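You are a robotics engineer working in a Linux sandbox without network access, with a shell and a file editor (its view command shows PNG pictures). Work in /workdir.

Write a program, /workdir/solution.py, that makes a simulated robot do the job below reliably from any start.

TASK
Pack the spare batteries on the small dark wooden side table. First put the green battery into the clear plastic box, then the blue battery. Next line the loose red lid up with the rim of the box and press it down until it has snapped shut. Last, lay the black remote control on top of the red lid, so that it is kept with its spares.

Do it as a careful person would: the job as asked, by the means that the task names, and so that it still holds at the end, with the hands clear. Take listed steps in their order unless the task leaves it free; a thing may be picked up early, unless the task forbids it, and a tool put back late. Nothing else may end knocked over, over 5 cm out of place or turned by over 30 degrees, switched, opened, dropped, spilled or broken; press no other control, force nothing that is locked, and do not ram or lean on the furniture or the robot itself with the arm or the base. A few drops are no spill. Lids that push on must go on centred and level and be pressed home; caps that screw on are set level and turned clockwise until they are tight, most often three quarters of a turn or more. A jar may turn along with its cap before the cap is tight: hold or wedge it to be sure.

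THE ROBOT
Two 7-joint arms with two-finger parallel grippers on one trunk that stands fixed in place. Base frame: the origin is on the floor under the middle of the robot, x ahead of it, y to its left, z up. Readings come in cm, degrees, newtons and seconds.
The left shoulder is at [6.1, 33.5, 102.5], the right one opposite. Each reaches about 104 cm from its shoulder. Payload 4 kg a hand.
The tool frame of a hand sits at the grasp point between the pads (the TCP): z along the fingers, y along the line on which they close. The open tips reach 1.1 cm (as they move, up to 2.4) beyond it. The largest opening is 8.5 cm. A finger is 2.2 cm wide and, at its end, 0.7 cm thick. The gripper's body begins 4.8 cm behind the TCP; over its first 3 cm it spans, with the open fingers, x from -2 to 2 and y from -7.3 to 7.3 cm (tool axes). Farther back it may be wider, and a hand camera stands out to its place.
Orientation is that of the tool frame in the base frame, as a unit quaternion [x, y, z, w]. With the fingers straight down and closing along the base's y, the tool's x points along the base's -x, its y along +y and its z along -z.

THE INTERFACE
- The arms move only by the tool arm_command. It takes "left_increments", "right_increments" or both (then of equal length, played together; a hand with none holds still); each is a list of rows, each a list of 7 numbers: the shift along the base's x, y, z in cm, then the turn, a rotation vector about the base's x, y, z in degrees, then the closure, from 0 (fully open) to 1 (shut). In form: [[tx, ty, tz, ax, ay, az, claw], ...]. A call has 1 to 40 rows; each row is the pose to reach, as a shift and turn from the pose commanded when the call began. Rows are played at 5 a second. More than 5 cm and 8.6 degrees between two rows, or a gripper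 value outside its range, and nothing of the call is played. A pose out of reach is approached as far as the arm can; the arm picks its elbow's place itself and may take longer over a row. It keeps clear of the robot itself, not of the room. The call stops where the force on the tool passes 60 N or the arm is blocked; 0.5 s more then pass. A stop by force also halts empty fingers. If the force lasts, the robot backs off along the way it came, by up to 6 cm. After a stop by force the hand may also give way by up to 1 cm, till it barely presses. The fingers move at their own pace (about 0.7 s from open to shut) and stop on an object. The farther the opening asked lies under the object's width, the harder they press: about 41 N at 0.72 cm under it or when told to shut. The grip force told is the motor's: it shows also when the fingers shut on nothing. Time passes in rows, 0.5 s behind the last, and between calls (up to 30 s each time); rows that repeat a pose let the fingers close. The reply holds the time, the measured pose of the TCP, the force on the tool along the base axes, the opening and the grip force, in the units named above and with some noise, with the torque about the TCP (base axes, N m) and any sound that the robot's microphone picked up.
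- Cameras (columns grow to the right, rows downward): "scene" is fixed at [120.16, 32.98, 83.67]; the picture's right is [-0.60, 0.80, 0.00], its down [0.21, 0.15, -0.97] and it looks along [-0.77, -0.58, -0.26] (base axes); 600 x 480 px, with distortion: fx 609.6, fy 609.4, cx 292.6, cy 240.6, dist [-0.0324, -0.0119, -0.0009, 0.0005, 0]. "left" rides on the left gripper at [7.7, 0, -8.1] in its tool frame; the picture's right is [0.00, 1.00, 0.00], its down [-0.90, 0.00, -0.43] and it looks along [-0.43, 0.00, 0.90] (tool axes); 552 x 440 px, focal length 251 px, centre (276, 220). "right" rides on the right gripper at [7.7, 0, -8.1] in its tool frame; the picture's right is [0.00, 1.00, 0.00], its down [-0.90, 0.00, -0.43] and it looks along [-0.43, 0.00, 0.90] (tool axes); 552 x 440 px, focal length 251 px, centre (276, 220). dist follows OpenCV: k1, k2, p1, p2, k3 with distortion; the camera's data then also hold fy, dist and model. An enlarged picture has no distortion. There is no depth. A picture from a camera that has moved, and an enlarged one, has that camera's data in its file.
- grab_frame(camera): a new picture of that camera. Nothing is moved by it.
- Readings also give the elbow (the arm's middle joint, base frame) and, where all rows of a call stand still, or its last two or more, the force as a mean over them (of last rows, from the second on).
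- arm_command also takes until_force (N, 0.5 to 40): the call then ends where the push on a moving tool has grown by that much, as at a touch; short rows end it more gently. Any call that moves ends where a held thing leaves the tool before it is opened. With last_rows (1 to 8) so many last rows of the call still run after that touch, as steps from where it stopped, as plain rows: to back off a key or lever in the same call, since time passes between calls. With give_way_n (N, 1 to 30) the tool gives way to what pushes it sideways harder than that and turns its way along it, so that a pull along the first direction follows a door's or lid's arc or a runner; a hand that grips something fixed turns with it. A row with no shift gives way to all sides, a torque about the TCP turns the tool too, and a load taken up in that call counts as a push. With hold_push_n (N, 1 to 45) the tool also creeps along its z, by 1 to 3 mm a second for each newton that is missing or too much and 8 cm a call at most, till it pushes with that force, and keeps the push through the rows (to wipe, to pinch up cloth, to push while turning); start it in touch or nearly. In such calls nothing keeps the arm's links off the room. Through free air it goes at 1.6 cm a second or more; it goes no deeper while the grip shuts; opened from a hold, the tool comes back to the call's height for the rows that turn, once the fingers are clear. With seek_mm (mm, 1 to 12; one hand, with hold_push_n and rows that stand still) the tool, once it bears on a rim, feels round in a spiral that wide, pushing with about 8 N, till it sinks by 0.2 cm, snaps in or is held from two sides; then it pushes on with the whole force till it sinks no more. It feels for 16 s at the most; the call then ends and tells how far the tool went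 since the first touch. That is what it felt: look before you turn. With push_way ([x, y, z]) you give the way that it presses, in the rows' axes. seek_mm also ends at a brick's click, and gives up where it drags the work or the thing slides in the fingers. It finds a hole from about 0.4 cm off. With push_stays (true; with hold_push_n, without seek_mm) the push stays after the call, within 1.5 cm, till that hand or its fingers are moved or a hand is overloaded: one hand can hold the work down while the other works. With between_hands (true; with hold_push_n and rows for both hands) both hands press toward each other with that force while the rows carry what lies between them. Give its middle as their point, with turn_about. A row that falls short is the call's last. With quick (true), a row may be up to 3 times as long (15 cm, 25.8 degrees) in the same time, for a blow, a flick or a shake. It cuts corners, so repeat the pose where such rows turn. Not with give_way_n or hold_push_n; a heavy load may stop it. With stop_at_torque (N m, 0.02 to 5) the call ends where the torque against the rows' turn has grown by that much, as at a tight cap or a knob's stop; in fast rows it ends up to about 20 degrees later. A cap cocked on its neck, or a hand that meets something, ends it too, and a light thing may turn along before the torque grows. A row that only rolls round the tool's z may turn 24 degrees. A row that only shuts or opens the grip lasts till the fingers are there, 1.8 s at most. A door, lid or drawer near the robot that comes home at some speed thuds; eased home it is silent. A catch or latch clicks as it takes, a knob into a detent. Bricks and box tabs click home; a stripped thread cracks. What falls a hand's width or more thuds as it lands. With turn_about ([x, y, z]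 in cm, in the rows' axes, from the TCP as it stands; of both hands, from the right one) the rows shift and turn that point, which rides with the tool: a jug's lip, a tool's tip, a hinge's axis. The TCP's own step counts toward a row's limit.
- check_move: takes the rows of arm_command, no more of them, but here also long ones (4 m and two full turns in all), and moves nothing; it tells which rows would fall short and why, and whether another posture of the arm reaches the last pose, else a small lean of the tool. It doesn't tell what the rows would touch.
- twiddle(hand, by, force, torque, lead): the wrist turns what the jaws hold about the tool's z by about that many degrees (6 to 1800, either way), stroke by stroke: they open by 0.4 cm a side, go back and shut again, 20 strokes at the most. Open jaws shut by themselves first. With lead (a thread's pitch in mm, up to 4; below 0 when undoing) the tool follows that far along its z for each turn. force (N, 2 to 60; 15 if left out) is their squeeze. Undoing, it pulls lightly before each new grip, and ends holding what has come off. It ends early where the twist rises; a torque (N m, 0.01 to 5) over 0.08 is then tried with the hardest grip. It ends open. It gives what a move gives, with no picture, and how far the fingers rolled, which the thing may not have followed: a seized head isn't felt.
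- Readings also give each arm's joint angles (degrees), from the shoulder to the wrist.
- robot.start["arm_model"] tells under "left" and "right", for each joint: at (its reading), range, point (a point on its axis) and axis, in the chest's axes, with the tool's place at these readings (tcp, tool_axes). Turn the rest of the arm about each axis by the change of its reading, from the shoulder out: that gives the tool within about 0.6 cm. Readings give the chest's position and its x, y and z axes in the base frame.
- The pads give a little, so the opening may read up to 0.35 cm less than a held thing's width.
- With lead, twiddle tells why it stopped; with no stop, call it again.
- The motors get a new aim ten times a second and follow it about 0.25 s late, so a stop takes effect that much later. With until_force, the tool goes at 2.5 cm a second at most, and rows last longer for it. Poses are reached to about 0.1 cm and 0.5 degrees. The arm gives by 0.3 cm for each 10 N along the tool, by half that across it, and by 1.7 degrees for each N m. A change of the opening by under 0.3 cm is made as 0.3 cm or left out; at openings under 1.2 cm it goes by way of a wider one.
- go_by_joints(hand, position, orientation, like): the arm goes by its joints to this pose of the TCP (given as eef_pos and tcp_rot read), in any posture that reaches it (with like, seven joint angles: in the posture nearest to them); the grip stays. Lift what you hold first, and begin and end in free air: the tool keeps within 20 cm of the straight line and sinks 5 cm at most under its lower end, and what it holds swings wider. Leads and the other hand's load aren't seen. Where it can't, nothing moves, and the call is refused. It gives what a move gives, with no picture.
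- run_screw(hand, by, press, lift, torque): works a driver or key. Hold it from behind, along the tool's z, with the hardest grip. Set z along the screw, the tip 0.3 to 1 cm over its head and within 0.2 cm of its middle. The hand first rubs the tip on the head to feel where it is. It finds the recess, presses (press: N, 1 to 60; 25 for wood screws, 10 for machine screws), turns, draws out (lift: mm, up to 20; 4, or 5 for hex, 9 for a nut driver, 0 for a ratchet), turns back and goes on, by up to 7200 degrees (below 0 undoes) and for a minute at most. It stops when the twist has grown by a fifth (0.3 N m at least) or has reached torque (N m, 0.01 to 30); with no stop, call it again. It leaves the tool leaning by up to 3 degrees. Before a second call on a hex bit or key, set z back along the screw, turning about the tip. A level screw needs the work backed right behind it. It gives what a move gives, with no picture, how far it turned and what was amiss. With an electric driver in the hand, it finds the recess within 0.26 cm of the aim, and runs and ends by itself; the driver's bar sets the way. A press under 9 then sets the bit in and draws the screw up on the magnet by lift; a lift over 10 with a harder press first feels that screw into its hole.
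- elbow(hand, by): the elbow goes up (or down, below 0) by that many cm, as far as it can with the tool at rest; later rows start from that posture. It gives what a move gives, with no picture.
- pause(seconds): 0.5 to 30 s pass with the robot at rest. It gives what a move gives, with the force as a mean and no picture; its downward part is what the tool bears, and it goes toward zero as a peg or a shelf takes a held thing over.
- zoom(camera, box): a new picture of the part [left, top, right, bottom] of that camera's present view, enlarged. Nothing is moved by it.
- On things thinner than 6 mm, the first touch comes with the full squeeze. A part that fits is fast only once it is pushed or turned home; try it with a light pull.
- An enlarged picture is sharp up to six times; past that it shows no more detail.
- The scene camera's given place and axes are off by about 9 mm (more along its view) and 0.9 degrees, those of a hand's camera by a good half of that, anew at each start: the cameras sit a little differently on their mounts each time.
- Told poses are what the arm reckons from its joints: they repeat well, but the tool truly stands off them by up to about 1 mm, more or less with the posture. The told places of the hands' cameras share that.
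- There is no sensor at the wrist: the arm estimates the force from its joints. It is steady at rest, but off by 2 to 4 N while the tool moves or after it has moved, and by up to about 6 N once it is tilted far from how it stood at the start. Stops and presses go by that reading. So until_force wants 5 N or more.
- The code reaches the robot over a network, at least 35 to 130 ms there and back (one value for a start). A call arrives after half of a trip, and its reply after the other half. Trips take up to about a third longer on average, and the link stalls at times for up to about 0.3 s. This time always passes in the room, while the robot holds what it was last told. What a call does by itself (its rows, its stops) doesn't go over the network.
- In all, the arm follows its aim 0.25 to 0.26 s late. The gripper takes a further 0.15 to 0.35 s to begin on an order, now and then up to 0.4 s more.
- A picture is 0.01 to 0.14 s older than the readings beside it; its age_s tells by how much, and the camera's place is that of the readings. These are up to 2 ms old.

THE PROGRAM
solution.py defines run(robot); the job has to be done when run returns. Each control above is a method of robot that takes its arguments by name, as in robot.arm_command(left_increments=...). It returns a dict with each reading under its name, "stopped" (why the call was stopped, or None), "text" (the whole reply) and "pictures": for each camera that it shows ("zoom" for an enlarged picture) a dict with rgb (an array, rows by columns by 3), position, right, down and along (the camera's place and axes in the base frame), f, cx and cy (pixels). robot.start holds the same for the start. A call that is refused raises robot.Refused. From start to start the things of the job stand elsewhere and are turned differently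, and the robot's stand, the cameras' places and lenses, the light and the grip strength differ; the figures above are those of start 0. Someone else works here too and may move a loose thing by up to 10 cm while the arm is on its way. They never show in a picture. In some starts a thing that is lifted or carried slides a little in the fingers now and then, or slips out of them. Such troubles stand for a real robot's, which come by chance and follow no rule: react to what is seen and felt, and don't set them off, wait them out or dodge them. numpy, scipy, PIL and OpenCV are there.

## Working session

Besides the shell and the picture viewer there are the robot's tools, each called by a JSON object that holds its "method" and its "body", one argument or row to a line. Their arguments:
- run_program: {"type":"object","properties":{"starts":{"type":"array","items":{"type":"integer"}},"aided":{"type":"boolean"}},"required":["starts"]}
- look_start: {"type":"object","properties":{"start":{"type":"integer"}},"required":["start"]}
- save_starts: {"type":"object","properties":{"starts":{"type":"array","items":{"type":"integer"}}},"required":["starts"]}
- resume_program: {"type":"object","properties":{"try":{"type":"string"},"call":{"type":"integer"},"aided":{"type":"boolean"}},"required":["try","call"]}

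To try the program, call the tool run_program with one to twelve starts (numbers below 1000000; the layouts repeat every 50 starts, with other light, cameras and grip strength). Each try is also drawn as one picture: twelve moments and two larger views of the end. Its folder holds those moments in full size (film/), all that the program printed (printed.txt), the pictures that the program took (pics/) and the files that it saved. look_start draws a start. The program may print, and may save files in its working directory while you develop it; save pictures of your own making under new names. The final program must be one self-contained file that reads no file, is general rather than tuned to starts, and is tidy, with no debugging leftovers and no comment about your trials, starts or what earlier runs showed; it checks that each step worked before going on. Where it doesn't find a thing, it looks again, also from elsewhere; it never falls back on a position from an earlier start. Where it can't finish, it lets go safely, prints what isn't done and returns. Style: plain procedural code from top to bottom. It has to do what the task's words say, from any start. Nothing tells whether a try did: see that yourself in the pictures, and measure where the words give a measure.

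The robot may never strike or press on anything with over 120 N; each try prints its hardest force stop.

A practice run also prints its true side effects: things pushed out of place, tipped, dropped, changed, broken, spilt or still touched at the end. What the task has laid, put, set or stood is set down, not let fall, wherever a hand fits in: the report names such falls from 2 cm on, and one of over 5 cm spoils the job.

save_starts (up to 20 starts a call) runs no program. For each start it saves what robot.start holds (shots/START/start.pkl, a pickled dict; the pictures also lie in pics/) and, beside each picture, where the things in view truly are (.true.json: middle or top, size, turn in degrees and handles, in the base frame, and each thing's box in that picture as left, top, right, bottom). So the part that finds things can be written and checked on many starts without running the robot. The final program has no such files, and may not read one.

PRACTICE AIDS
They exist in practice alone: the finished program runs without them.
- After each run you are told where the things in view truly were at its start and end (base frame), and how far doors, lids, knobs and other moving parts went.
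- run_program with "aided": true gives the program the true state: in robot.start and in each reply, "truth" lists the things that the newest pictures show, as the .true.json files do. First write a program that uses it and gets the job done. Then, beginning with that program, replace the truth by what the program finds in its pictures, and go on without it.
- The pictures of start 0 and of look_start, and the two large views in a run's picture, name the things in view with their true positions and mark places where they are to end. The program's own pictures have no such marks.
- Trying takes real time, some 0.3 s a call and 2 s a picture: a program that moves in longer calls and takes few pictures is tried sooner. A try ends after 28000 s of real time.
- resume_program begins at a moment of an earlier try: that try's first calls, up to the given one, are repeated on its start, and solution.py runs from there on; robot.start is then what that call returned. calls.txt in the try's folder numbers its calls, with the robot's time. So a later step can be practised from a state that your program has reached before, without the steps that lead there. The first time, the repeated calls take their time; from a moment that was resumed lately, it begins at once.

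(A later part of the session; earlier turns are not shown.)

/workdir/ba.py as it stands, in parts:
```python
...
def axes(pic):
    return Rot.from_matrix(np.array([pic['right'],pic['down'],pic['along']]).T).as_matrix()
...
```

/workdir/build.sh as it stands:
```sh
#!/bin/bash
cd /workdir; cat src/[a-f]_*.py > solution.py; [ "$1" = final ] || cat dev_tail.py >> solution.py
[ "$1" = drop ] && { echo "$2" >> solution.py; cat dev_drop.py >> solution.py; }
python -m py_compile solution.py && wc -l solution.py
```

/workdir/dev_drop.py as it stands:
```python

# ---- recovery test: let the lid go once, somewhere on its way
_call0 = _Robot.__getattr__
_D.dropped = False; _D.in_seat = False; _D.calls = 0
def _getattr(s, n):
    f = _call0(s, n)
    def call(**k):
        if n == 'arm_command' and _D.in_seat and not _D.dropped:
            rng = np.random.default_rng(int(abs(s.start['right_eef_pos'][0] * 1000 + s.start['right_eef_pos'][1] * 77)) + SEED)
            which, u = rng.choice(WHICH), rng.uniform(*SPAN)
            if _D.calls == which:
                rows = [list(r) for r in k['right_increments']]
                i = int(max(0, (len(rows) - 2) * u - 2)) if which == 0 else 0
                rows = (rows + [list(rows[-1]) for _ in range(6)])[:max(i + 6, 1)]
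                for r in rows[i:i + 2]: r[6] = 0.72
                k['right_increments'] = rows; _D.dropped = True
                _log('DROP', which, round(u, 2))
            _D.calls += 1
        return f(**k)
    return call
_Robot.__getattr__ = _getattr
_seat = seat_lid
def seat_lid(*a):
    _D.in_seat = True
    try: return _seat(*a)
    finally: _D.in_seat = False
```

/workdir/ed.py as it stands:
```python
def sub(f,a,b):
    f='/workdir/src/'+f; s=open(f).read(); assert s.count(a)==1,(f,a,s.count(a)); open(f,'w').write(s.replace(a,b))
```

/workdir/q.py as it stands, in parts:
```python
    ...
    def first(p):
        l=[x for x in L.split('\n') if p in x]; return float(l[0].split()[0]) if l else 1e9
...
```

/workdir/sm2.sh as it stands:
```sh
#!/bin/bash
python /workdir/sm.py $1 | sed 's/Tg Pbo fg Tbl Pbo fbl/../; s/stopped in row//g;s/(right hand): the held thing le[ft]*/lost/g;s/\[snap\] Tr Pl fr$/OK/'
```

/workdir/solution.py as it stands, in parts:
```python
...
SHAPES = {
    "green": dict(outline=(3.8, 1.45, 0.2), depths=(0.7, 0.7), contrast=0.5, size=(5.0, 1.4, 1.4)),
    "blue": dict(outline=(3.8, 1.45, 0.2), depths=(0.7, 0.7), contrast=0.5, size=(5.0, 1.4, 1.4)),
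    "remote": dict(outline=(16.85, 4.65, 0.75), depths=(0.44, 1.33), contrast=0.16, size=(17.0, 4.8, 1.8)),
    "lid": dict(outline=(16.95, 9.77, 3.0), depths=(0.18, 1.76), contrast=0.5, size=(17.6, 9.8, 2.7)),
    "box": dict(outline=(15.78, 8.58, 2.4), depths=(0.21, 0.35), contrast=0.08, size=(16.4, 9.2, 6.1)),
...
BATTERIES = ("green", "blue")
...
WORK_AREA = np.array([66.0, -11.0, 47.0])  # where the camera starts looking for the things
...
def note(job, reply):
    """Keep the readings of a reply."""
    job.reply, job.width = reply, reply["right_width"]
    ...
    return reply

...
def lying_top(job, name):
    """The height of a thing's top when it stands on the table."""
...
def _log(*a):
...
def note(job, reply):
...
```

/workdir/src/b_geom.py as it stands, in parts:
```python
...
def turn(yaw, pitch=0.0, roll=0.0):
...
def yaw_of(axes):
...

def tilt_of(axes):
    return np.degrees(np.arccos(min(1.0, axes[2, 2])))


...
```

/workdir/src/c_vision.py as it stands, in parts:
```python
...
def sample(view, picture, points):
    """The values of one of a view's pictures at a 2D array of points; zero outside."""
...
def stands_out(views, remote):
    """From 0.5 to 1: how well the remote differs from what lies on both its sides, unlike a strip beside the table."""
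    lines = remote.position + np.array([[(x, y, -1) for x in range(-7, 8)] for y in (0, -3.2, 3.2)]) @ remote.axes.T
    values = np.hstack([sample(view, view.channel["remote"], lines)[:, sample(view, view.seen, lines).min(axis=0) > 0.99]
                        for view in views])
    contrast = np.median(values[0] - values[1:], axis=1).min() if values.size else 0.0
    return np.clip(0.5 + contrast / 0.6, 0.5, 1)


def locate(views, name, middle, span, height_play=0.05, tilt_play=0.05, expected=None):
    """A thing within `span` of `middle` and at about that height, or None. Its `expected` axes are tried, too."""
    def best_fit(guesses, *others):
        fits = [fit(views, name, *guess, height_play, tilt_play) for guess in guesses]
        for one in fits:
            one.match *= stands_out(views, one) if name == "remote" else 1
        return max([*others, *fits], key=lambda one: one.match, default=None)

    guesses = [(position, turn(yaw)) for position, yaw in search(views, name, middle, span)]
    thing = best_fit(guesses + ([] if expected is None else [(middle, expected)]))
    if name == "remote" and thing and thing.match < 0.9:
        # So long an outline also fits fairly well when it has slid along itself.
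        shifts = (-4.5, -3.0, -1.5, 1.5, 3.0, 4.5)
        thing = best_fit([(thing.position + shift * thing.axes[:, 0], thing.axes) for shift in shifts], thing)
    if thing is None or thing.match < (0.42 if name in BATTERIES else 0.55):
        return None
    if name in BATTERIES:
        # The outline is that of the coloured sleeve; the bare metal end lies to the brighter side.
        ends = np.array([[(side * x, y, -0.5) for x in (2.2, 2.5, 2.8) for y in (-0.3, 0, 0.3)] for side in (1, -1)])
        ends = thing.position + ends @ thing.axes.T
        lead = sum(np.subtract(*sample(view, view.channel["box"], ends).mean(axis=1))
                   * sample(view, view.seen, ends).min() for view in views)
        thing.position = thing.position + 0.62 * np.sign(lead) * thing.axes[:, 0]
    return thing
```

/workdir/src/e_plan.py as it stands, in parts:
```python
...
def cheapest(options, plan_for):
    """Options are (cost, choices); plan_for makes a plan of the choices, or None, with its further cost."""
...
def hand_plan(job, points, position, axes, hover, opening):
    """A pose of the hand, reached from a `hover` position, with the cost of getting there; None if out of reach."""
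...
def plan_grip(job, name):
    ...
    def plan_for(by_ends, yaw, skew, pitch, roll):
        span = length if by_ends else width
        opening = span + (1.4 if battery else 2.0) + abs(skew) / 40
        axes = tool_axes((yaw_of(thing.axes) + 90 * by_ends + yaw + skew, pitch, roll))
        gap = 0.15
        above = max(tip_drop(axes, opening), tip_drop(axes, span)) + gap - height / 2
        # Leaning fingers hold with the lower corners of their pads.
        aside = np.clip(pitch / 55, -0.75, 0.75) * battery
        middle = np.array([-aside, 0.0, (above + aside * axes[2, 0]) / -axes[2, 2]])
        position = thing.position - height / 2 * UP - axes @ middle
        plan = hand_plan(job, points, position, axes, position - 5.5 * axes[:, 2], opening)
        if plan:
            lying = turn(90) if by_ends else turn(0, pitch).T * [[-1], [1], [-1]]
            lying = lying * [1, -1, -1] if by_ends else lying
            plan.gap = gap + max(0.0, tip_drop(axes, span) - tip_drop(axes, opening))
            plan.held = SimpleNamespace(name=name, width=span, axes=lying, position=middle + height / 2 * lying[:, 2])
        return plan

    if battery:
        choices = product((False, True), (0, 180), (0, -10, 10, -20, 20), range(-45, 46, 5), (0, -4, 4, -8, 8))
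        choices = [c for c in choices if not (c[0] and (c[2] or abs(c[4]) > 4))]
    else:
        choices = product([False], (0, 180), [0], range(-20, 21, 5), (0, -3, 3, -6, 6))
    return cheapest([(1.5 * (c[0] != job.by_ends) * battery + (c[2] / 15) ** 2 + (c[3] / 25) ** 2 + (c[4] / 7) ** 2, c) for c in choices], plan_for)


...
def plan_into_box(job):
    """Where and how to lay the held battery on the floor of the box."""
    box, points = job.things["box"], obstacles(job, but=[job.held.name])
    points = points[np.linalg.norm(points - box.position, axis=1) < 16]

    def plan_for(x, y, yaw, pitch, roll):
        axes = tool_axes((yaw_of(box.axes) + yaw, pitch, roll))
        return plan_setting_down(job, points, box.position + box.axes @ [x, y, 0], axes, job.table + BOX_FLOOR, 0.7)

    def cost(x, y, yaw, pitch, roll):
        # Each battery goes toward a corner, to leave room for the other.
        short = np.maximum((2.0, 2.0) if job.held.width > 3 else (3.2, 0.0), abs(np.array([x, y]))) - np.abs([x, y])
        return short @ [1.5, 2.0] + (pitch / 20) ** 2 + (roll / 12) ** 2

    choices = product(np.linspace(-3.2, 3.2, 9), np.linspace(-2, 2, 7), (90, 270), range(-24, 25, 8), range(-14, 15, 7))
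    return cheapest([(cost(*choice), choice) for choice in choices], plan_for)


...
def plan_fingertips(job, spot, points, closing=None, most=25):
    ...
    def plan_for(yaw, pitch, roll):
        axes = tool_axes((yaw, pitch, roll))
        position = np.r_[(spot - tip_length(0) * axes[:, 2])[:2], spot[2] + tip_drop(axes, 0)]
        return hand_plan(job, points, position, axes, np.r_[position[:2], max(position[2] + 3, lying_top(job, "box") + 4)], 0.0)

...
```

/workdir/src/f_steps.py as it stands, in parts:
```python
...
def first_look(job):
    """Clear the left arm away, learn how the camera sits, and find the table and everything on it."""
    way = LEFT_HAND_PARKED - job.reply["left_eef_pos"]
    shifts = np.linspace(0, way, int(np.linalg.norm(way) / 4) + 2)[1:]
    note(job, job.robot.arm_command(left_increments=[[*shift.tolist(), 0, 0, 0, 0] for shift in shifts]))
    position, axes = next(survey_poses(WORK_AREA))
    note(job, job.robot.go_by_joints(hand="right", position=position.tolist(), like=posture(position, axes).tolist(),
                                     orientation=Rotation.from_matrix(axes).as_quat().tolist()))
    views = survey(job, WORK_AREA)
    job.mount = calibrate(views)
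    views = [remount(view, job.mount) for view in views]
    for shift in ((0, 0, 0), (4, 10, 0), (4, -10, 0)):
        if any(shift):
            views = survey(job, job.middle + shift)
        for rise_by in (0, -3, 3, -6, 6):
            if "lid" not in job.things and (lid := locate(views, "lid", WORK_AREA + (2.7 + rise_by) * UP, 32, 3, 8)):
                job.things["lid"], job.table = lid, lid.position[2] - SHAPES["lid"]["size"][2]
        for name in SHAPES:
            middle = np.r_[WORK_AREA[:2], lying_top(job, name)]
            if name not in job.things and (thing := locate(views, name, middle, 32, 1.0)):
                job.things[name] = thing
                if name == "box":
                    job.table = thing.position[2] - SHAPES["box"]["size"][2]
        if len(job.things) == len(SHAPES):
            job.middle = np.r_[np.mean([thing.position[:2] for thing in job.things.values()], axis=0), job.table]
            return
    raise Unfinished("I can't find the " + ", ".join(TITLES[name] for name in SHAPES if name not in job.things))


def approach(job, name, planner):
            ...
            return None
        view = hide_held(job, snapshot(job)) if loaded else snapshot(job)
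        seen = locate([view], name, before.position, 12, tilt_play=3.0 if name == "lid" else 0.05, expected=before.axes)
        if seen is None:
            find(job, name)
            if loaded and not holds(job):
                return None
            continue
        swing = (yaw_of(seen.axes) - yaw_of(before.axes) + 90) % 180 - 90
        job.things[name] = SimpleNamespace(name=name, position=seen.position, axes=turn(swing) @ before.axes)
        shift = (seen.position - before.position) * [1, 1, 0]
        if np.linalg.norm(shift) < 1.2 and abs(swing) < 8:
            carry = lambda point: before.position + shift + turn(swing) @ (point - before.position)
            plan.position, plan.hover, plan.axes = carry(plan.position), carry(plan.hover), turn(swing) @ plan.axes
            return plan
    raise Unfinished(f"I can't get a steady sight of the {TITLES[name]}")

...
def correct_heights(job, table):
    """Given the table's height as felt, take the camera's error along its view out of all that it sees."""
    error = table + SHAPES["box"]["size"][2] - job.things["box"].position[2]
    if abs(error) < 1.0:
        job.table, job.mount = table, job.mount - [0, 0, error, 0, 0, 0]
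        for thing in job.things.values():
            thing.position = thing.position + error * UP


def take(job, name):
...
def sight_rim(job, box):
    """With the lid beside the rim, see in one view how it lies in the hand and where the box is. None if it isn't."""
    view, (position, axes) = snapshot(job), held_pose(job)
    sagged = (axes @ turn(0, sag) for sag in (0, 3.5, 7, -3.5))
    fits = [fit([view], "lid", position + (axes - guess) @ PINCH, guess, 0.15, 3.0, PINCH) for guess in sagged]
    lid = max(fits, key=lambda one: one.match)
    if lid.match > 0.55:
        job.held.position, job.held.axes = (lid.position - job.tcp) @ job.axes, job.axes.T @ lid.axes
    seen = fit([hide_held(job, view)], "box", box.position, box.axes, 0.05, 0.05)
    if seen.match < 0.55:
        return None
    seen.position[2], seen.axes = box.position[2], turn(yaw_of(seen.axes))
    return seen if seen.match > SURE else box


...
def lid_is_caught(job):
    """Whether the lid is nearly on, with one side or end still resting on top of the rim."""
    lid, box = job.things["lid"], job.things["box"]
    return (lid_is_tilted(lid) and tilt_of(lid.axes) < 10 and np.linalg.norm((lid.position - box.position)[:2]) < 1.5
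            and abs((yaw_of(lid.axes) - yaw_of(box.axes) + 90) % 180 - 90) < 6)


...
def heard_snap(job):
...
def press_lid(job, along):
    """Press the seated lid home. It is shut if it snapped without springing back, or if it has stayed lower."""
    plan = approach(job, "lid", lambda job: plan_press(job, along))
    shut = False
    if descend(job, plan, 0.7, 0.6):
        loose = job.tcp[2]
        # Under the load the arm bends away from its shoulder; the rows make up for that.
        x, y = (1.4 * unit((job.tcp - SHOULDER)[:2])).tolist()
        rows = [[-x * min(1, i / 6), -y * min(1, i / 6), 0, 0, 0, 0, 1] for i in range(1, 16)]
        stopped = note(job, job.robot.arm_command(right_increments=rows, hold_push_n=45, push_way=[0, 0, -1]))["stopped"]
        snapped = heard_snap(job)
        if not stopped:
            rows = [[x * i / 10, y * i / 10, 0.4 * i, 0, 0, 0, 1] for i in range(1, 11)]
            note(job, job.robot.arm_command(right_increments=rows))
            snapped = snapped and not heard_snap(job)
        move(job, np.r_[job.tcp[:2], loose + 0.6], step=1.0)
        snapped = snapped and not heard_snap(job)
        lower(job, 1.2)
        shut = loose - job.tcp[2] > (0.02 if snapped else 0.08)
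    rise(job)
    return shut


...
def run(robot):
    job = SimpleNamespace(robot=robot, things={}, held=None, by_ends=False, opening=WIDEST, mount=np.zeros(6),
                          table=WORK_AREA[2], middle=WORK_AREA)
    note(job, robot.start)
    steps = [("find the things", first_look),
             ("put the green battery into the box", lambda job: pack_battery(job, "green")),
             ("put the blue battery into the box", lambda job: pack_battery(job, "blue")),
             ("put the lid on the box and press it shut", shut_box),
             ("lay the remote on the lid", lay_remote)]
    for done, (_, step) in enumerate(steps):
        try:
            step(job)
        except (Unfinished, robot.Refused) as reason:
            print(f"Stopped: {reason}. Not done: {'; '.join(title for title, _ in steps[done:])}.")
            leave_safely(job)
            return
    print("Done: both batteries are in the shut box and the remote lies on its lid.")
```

View /workdir/pics/b.png

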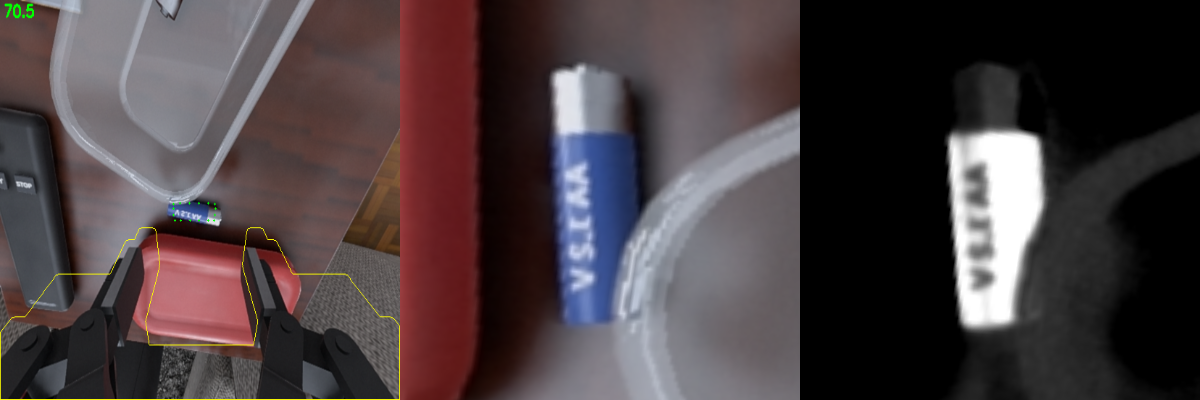

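```bash
cd /workdir && python - <<'E'
from ed import sub
# metal end: prefer the end that was seen before
sub('c_vision.py','''                   * sample(view, view.seen, ends).min() for view in views)
''','''                   * sample(view, view.seen, ends).min() for view in views)
        if expected is not None:
            lead += np.clip((middle - thing.position) @ thing.axes[:, 0], -0.4, 0.4)
''')
sub('c_vision.py','''    values = np.hstack([sample(view, view.channel["remote"], lines)[:, sample(view, view.seen, lines).min(axis=0) > 0.99]
                        for view in views])
''','''    seen = np.hstack([sample(view, view.seen, lines) for view in views]).min(axis=0) > 0.99
    values = np.hstack([sample(view, view.channel["remote"], lines) for view in views])[:, seen]
''')
sub('b_geom.py','''def tilt_of(axes):''','''def swing_between(first, second):
    """By how much one thing is turned against another, when both look the same either way round."""
    return (yaw_of(second.axes) - yaw_of(first.axes) + 90) % 180 - 90


def tilt_of(axes):''')
sub('f_steps.py','swing = (yaw_of(seen.axes) - yaw_of(before.axes) + 90) % 180 - 90','swing = swing_between(before, seen)')
sub('f_steps.py','and abs((yaw_of(lid.axes) - yaw_of(box.axes) + 90) % 180 - 90) < 6)','and abs(swing_between(box, lid)) < 6)')
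sub('f_steps.py','    if seen.match < 0.55:\n','    if seen.match < 0.55 or abs(swing_between(box, seen)) > 7:\n')
sub('f_steps.py','''        if len(job.things) == len(SHAPES):
''','''        if len(job.things) == len(SHAPES):
            for name in (*BATTERIES, "remote"):
                job.things[name].position[2] = lying_top(job, name)
''')
sub('f_steps.py','''    """Given the table's height as felt, take the camera's error along its view out of all that it sees."""
    error = table + SHAPES["box"]["size"][2] - job.things["box"].position[2]
    if abs(error) < 1.0:
        job.table, job.mount = table, job.mount - [0, 0, error, 0, 0, 0]
''','''    """Given the table's height as felt, take the camera's error along its view out of all that it sees.

    A touch that comes higher than an earlier one was on something that lies on the table.
    """
    error = table + SHAPES["box"]["size"][2] - job.things["box"].position[2]
    if abs(error) < 1.0 and table < job.felt + 0.15:
        job.table, job.felt, job.mount = table, table, job.mount - [0, 0, error, 0, 0, 0]
''')
sub('f_steps.py','table=WORK_AREA[2], middle=WORK_AREA)','table=WORK_AREA[2], felt=np.inf, middle=WORK_AREA)')
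sub('e_plan.py','''    if battery:
        choices = product((False, True)''','''    def cost(by_ends, yaw, skew, pitch, roll):
        # Batteries that are gripped alike fit best side by side in the box.
        return 1.5 * (battery and by_ends != job.by_ends) + (skew / 15) ** 2 + (pitch / 25) ** 2 + (roll / 7) ** 2

    if battery:
        choices = product((False, True)''')
sub('e_plan.py','''    return cheapest([(1.5 * (c[0] != job.by_ends) * battery + (c[2] / 15) ** 2 + (c[3] / 25) ** 2 + (c[4] / 7) ** 2, c) for c in choices], plan_for)''','''    return cheapest([(cost(*choice), choice) for choice in choices], plan_for)''')
sub('e_plan.py','''        return hand_plan(job, points, position, axes, np.r_[position[:2], max(position[2] + 3, lying_top(job, "box") + 4)], 0.0)''','''        hover = np.r_[position[:2], max(position[2] + 3, lying_top(job, "box") + 4)]
        return hand_plan(job, points, position, axes, hover, 0.0)''')
sub('f_steps.py','''        stopped = note(job, job.robot.arm_command(right_increments=rows, hold_push_n=45, push_way=[0, 0, -1]))["stopped"]
        snapped = heard_snap(job)
        if not stopped:''','''        note(job, job.robot.arm_command(right_increments=rows, hold_push_n=45, push_way=[0, 0, -1]))
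        snapped = heard_snap(job)
        if not job.reply["stopped"]:''')
sub('e_plan.py','''            plan = hand_plan''','''            plan = hand_plan''') if False else None
E
./build.sh final && awk 'length>120{print NR": "$0}' solution.py; python -m pyflakes solution.py 2>&1 | head; grep -n "aside" src/*.py | cut -c1-150
cat > dev_moved.py <<'E'

# ---- recovery test: the believed place of a thing is made wrong, as if it had been moved
_rng = None
def _shove(job, name):
    global _rng
    _rng = _rng or np.random.default_rng(int(abs(job.robot.start['right_eef_pos'][0] * 1000)))
    th = job.things[name]; a = _rng.uniform(0, 6.28); d = _rng.uniform(4, 10)
    job.things[name] = SimpleNamespace(name=name, position=th.position + [d * np.cos(a), d * np.sin(a), 0], axes=turn(_rng.uniform(-40, 40)) @ th.axes)
    _log('SHOVE', name, job.things[name].position)
_done = set()
def _once(fn, key):
    f = globals()[fn]
    def g(job, *a):
        name = key(*a)
        if (fn, name) not in _done and name in WHAT.get(fn, ()):
            _done.add((fn, name)); _shove(job, name)
        return f(job, *a)
    globals()[fn] = g
WHAT = dict(take=('green', 'remote'), put=('box',), pinch_lid=('lid',), seat_lid=('box',))
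_once('take', lambda n: n); _once('put', lambda n, p: n); _once('pinch_lid', lambda: 'lid'); _once('seat_lid', lambda l: 'box')
E
./build.sh && cat dev_moved.py >> solution.py
```

```text
1145 solution.py
python3.13: No module named pyflakes
src/e_plan.py:60:    return SimpleNamespace(position=position, axes=axes, hover=hover, aside=0.0, opening=opening, cost=cost)
src/e_plan.py:93:        aside = np.clip(pitch / 55, -0.75, 0.75) * battery
src/e_plan.py:94:        middle = np.array([-aside, 0.0, (above + aside * axes[2, 0]) / -axes[2, 2]])
src/e_plan.py:166:        plan.aside = min(sides, key=lambda side: 10 * strain(plan.hover + side, plan.axes)
src/f_steps.py:117:        travel(job, plan.hover + plan.aside, plan.axes)
1210 solution.py
```

{"method": "run_program", "body": {
  "starts": [100,103,104,109,112,125],
  "aided": true
}}

```text
start 100: the program ran to its end; ended at 226 s after 136 calls; force stops 0; side effects: none; picture: runs/032_start100/film.png
truly, at the start (base frame, cm): rechargeable battery middle [73.6, 0.4, 47.7], turned 5.0 degrees; food box middle [78.6, -19.6, 50.0], turned 82.0 degrees; rechargeable battery middle [69.2, -18.4, 47.7], turned -13.0 degrees; disc player remote middle [56.5, 4.0, 47.9], turned -111.0 degrees; lid middle [58.4, -15.0, 48.8], turned -90.0 degrees; disc player remote play button middle [60.8, 3.5, 49.0], slid to -0.0 (shut 0.0, open 0.2); disc player remote stop button middle [60.0, 1.4, 49.0], slid to -0.0 (shut 0.0, open 0.2); disc player remote eject button middle [63.1, 2.6, 49.0], slid to -0.0 (shut 0.0, open 0.2); coaster middle [80.9, 2.0, 47.2], turned -90.0 degrees
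truly, at the end (base frame, cm): rechargeable battery middle [78.9, -22.7, 48.1], turned -98.0 degrees; food box middle [79.2, -19.9, 50.0], turned 82.0 degrees; rechargeable battery middle [81.7, -17.6, 48.1], turned -2.0 degrees; disc player remote middle [79.2, -19.7, 54.7], turned 171.0 degrees; lid middle [79.2, -19.9, 52.9], turned -98.0 degrees; disc player remote stop button middle [77.5, -23.7, 55.8], slid to -0.0 (shut 0.0, open 0.2); disc player remote play button middle [79.7, -24.0, 55.8], slid to -0.0 (shut 0.0, open 0.2); disc player remote eject button middle [79.3, -26.4, 55.8], slid to -0.0 (shut 0.0, open 0.2); coaster middle [80.9, 2.0, 47.2], turned -90.0 degrees
truly, parts that move: disc player remote play button slides from 0 (shut) to 2 (open) mm: -0 at the start, -0 to -0 on the way, -0 at the end; disc player remote stop button slides from 0 (shut) to 2 (open) mm: -0 at the start, -0 to -0 on the way, -0 at the end; disc player remote eject button slides from 0 (shut) to 2 (open) mm: -0 at the start, -0 to -0 on the way, -0 at the end
Done: both batteries are in the shut box and the remote lies on its lid.

start 103: the program ran to its end; ended at 233 s after 135 calls; force stops 0; side effects: none; picture: runs/032_start103/film.png
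truly, at the start (base frame, cm): rechargeable battery middle [78.3, 4.0, 47.7], turned 0.0 degrees; food box middle [79.0, -19.8, 50.0], turned -148.0 degrees; rechargeable battery middle [72.4, -5.5, 47.7], turned 55.0 degrees; disc player remote middle [66.8, 3.0, 47.9], turned -90.0 degrees; lid middle [63.3, -15.0, 48.8], turned -90.0 degrees; disc player remote play button middle [71.0, 4.1, 49.0], slid to -0.0 (shut 0.0, open 0.2); disc player remote stop button middle [71.0, 1.9, 49.0], slid to -0.0 (shut 0.0, open 0.2); grey cushion middle [27.1, -48.0, 52.3]; disc player remote eject button middle [73.4, 4.1, 49.0], slid to -0.0 (shut 0.0, open 0.2)
truly, at the end (base frame, cm): rechargeable battery middle [82.8, -21.0, 48.1], turned 117.0 degrees; food box middle [79.7, -20.2, 50.0], turned -148.0 degrees; rechargeable battery middle [79.9, -17.6, 48.1], turned -55.0 degrees; disc player remote middle [79.5, -19.9, 54.7], turned -58.0 degrees; lid middle [79.7, -20.2, 52.9], turned -148.0 degrees; disc player remote play button middle [82.5, -16.8, 55.8], slid to -0.0 (shut 0.0, open 0.2); disc player remote stop button middle [83.7, -18.7, 55.8], slid to -0.0 (shut 0.0, open 0.2); disc player remote eject button middle [84.6, -15.6, 55.8], slid to -0.0 (shut 0.0, open 0.2); coaster middle [85.8, 2.0, 47.2], turned -90.0 degrees
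truly, parts that move: disc player remote play button slides from 0 (shut) to 2 (open) mm: -0 at the start, -0 to -0 on the way, -0 at the end; disc player remote stop button slides from 0 (shut) to 2 (open) mm: -0 at the start, -0 to -0 on the way, -0 at the end; disc player remote eject button slides from 0 (shut) to 2 (open) mm: -0 at the start, -0 to -0 on the way, -0 at the end
Done: both batteries are in the shut box and the remote lies on its lid.

start 104: the program ran to its end; ended at 237 s after 149 calls; force stops 0; side effects: none; picture: runs/032_start104/film.png
truly, at the start (base frame, cm): rechargeable battery middle [65.9, 5.8, 47.7], turned -54.0 degrees; food box middle [70.4, -15.5, 50.0], turned -101.0 degrees; rechargeable battery middle [56.3, -2.6, 47.7], turned 60.0 degrees; disc player remote middle [51.3, 5.1, 47.9], turned -97.0 degrees; lid middle [52.7, -15.0, 48.8], turned -90.0 degrees; disc player remote eject button middle [58.0, 5.4, 49.0], slid to -0.0 (shut 0.0, open 0.2); disc player remote play button middle [55.6, 5.7, 49.0], slid to -0.0 (shut 0.0, open 0.2); disc player remote stop button middle [55.3, 3.5, 49.0], slid to -0.0 (shut 0.0, open 0.2); coaster middle [75.2, 2.0, 47.2], turned -90.0 degrees
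truly, at the end (base frame, cm): rechargeable battery middle [71.7, -12.7, 48.1], turned -99.0 degrees; food box middle [70.7, -15.6, 50.0], turned -101.0 degrees; rechargeable battery middle [70.5, -18.9, 48.1], turned 80.0 degrees; disc player remote middle [70.7, -15.6, 54.7], turned -11.0 degrees; lid middle [70.7, -15.6, 52.9], turned -101.0 degrees; disc player remote play button middle [70.4, -11.3, 55.8], slid to -0.0 (shut 0.0, open 0.2); disc player remote stop button middle [72.6, -11.7, 55.8], slid to -0.0 (shut 0.0, open 0.2); disc player remote eject button middle [70.9, -8.9, 55.8], slid to -0.0 (shut 0.0, open 0.2); coaster middle [75.2, 2.0, 47.2], turned -90.0 degrees
truly, parts that move: disc player remote eject button slides from 0 (shut) to 2 (open) mm: -0 at the start, -0 to -0 on the way, -0 at the end; disc player remote play button slides from 0 (shut) to 2 (open) mm: -0 at the start, -0 to -0 on the way, -0 at the end; disc player remote stop button slides from 0 (shut) to 2 (open) mm: -0 at the start, -0 to -0 on the way, -0 at the end
Done: both batteries are in the shut box and the remote lies on its lid.

start 109: the program ran to its end; ended at 245 s after 151 calls; force stops 0; side effects: none; picture: runs/032_start109/film.png
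truly, at the start (base frame, cm): rechargeable battery middle [67.9, 5.4, 47.7], turned -79.0 degrees; food box middle [72.2, -22.7, 50.0], turned -15.0 degrees; rechargeable battery middle [65.6, -7.9, 47.7], turned -78.0 degrees; disc player remote middle [53.7, 0.1, 47.9], turned -136.0 degrees; lid middle [54.5, -18.7, 48.8], turned -90.0 degrees; disc player remote play button middle [57.4, -2.1, 49.0], slid to -0.0 (shut 0.0, open 0.2); disc player remote stop button middle [55.8, -3.7, 49.0], slid to -0.0 (shut 0.0, open 0.2); disc player remote eject button middle [59.1, -3.9, 49.0], slid to -0.0 (shut 0.0, open 0.2); grey cushion middle [22.1, -48.0, 52.3]; coaster middle [77.0, -1.7, 47.2], turned -90.0 degrees
truly, at the end (base frame, cm): rechargeable battery middle [69.2, -21.4, 48.1], turned -11.0 degrees; food box middle [72.3, -22.2, 50.0], turned -15.0 degrees; rechargeable battery middle [75.4, -22.9, 48.1], turned -14.0 degrees; disc player remote middle [72.3, -22.1, 54.7], turned -105.0 degrees; lid middle [72.3, -22.2, 52.9], turned 165.0 degrees; disc player remote play button middle [76.6, -22.1, 55.8], slid to -0.0 (shut 0.0, open 0.2); disc player remote stop button middle [76.1, -24.2, 55.8], slid to -0.0 (shut 0.0, open 0.2); disc player remote eject button middle [79.0, -22.7, 55.8], slid to -0.0 (shut 0.0, open 0.2); coaster middle [77.0, -1.7, 47.2], turned -90.0 degrees
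truly, parts that move: disc player remote play button slides from 0 (shut) to 2 (open) mm: -0 at the start, -0 to -0 on the way, -0 at the end; disc player remote stop button slides from 0 (shut) to 2 (open) mm: -0 at the start, -0 to -0 on the way, -0 at the end; disc player remote eject button slides from 0 (shut) to 2 (open) mm: -0 at the start, -0 to -0 on the way, -0 at the end
Done: both batteries are in the shut box and the remote lies on its lid.

start 112: the program ran to its end; ended at 289 s after 178 calls; force stops 0; side effects: none; picture: runs/032_start112/film.png
truly, at the start (base frame, cm): rechargeable battery middle [64.5, 0.8, 47.7], turned 0.0 degrees; food box middle [69.7, -21.8, 50.0], turned 26.0 degrees; rechargeable battery middle [55.7, -6.0, 47.7], turned 106.0 degrees; disc player remote middle [52.1, 4.6, 47.9], turned -109.0 degrees; lid middle [49.5, -18.2, 48.8], turned -90.0 degrees; disc player remote play button middle [56.4, 4.2, 49.0], slid to -0.0 (shut 0.0, open 0.2); disc player remote stop button middle [55.7, 2.2, 49.0], slid to -0.0 (shut 0.0, open 0.2); disc player remote eject button middle [58.7, 3.4, 49.0], slid to -0.0 (shut 0.0, open 0.2); coaster middle [72.0, -1.2, 47.2], turned -90.0 degrees
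truly, at the end (base frame, cm): rechargeable battery middle [72.9, -21.1, 48.1], turned -155.0 degrees; food box middle [69.8, -22.4, 50.0], turned 25.0 degrees; rechargeable battery middle [67.1, -24.2, 48.1], turned 27.0 degrees; disc player remote middle [69.8, -22.3, 54.7], turned -64.0 degrees; lid middle [69.8, -22.4, 52.9], turned -155.0 degrees; disc player remote play button middle [73.1, -19.5, 55.8], slid to -0.0 (shut 0.0, open 0.2); disc player remote stop button middle [74.1, -21.5, 55.8], slid to -0.0 (shut 0.0, open 0.2); disc player remote eject button middle [75.3, -18.5, 55.8], slid to -0.0 (shut 0.0, open 0.2); coaster middle [72.0, -1.2, 47.2], turned -90.0 degrees
truly, parts that move: disc player remote play button slides from 0 (shut) to 2 (open) mm: -0 at the start, -0 to -0 on the way, -0 at the end; disc player remote stop button slides from 0 (shut) to 2 (open) mm: -0 at the start, -0 to -0 on the way, -0 at the end; disc player remote eject button slides from 0 (shut) to 2 (open) mm: -0 at the start, -0 to -0 on the way, -0 at the end
Done: both batteries are in the shut box and the remote lies on its lid.

start 125: the program ran to its end; ended at 232 s after 136 calls; force stops 0; side effects: none; picture: runs/032_start125/film.png
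truly, at the start (base frame, cm): rechargeable battery middle [68.2, 4.0, 47.7], turned 0.0 degrees; food box middle [71.7, -10.6, 50.0], turned 156.0 degrees; rechargeable battery middle [60.3, -12.0, 47.7], turned -3.0 degrees; disc player remote middle [56.7, 3.0, 47.9], turned -90.0 degrees; lid middle [53.2, -15.0, 48.8], turned -90.0 degrees; disc player remote play button middle [60.9, 4.1, 49.0], slid to -0.0 (shut 0.0, open 0.2); disc player remote eject button middle [63.3, 4.1, 49.0], slid to -0.0 (shut 0.0, open 0.2); disc player remote stop button middle [60.9, 1.9, 49.0], slid to -0.0 (shut 0.0, open 0.2); coaster middle [75.7, 2.0, 47.2], turned -90.0 degrees
truly, at the end (base frame, cm): rechargeable battery middle [73.8, -9.2, 48.1], turned -116.0 degrees; food box middle [71.7, -10.2, 50.0], turned 156.0 degrees; rechargeable battery middle [73.0, -11.3, 48.1], turned 67.0 degrees; disc player remote middle [71.6, -10.2, 54.7], turned -115.0 degrees; lid middle [71.7, -10.2, 52.9], turned -24.0 degrees; disc player remote play button middle [75.9, -10.9, 55.8], slid to -0.0 (shut 0.0, open 0.2); disc player remote stop button middle [75.0, -12.9, 55.8], slid to -0.0 (shut 0.0, open 0.2); disc player remote eject button middle [78.0, -11.9, 55.8], slid to -0.0 (shut 0.0, open 0.2); coaster middle [75.7, 2.0, 47.2], turned -90.0 degrees
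truly, parts that move: disc player remote play button slides from 0 (shut) to 2 (open) mm: -0 at the start, -0 to -0 on the way, -0 at the end; disc player remote eject button slides from 0 (shut) to 2 (open) mm: -0 at the start, -0 to -0 on the way, -0 at the end; disc player remote stop button slides from 0 (shut) to 2 (open) mm: -0 at the start, -0 to -0 on the way, -0 at the end
Done: both batteries are in the shut box and the remote lies on its lid.
```

```bash
cd /workdir && ./sm2.sh 032 | cut -c1-200; ./build.sh final && cp solution.py final_v1.py && grep -n "truth\|open(\|pickle\|_log\|development" solution.py; grep -n "print(" solution.py
```

```text
100 225.7 .. fl pinch seat BACK fbo fl pinch seat fl press [snap stops so far: 1] {186.6 heard: snap stops so far: 1  15 (ri} Tr Pl fr
103 233.0 .. fl pinch seat BACK fbo fl pinch seat fl press [snap stops so far: 1] {193.9 heard: snap stops so far: 1  15 (ri} Tr Pl fr
104 236.7 .. fl pinch {110.3  1 lost} fl pinch seat BACK fbo fl pinch seat fl press OK
109 244.7 .. fl pinch seat {115.9  4 lost} fl pinch fl pinch fl pinch seat fl press OK
112 288.9 .. fl pinch seat BACK fbo fl pinch {162.5  1 lost} fl pinch {180.1  1 lost} fl pinch fl pinch seat fl press OK
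125 232.0 .. fl pinch seat BACK fbo fl pinch seat fl press OK
1145 solution.py
1142:            print(f"Stopped: {reason}. Not done: {'; '.join(title for title, _ in steps[done:])}.")
1145:    print("Done: both batteries are in the shut box and the remote lies on its lid.")
```

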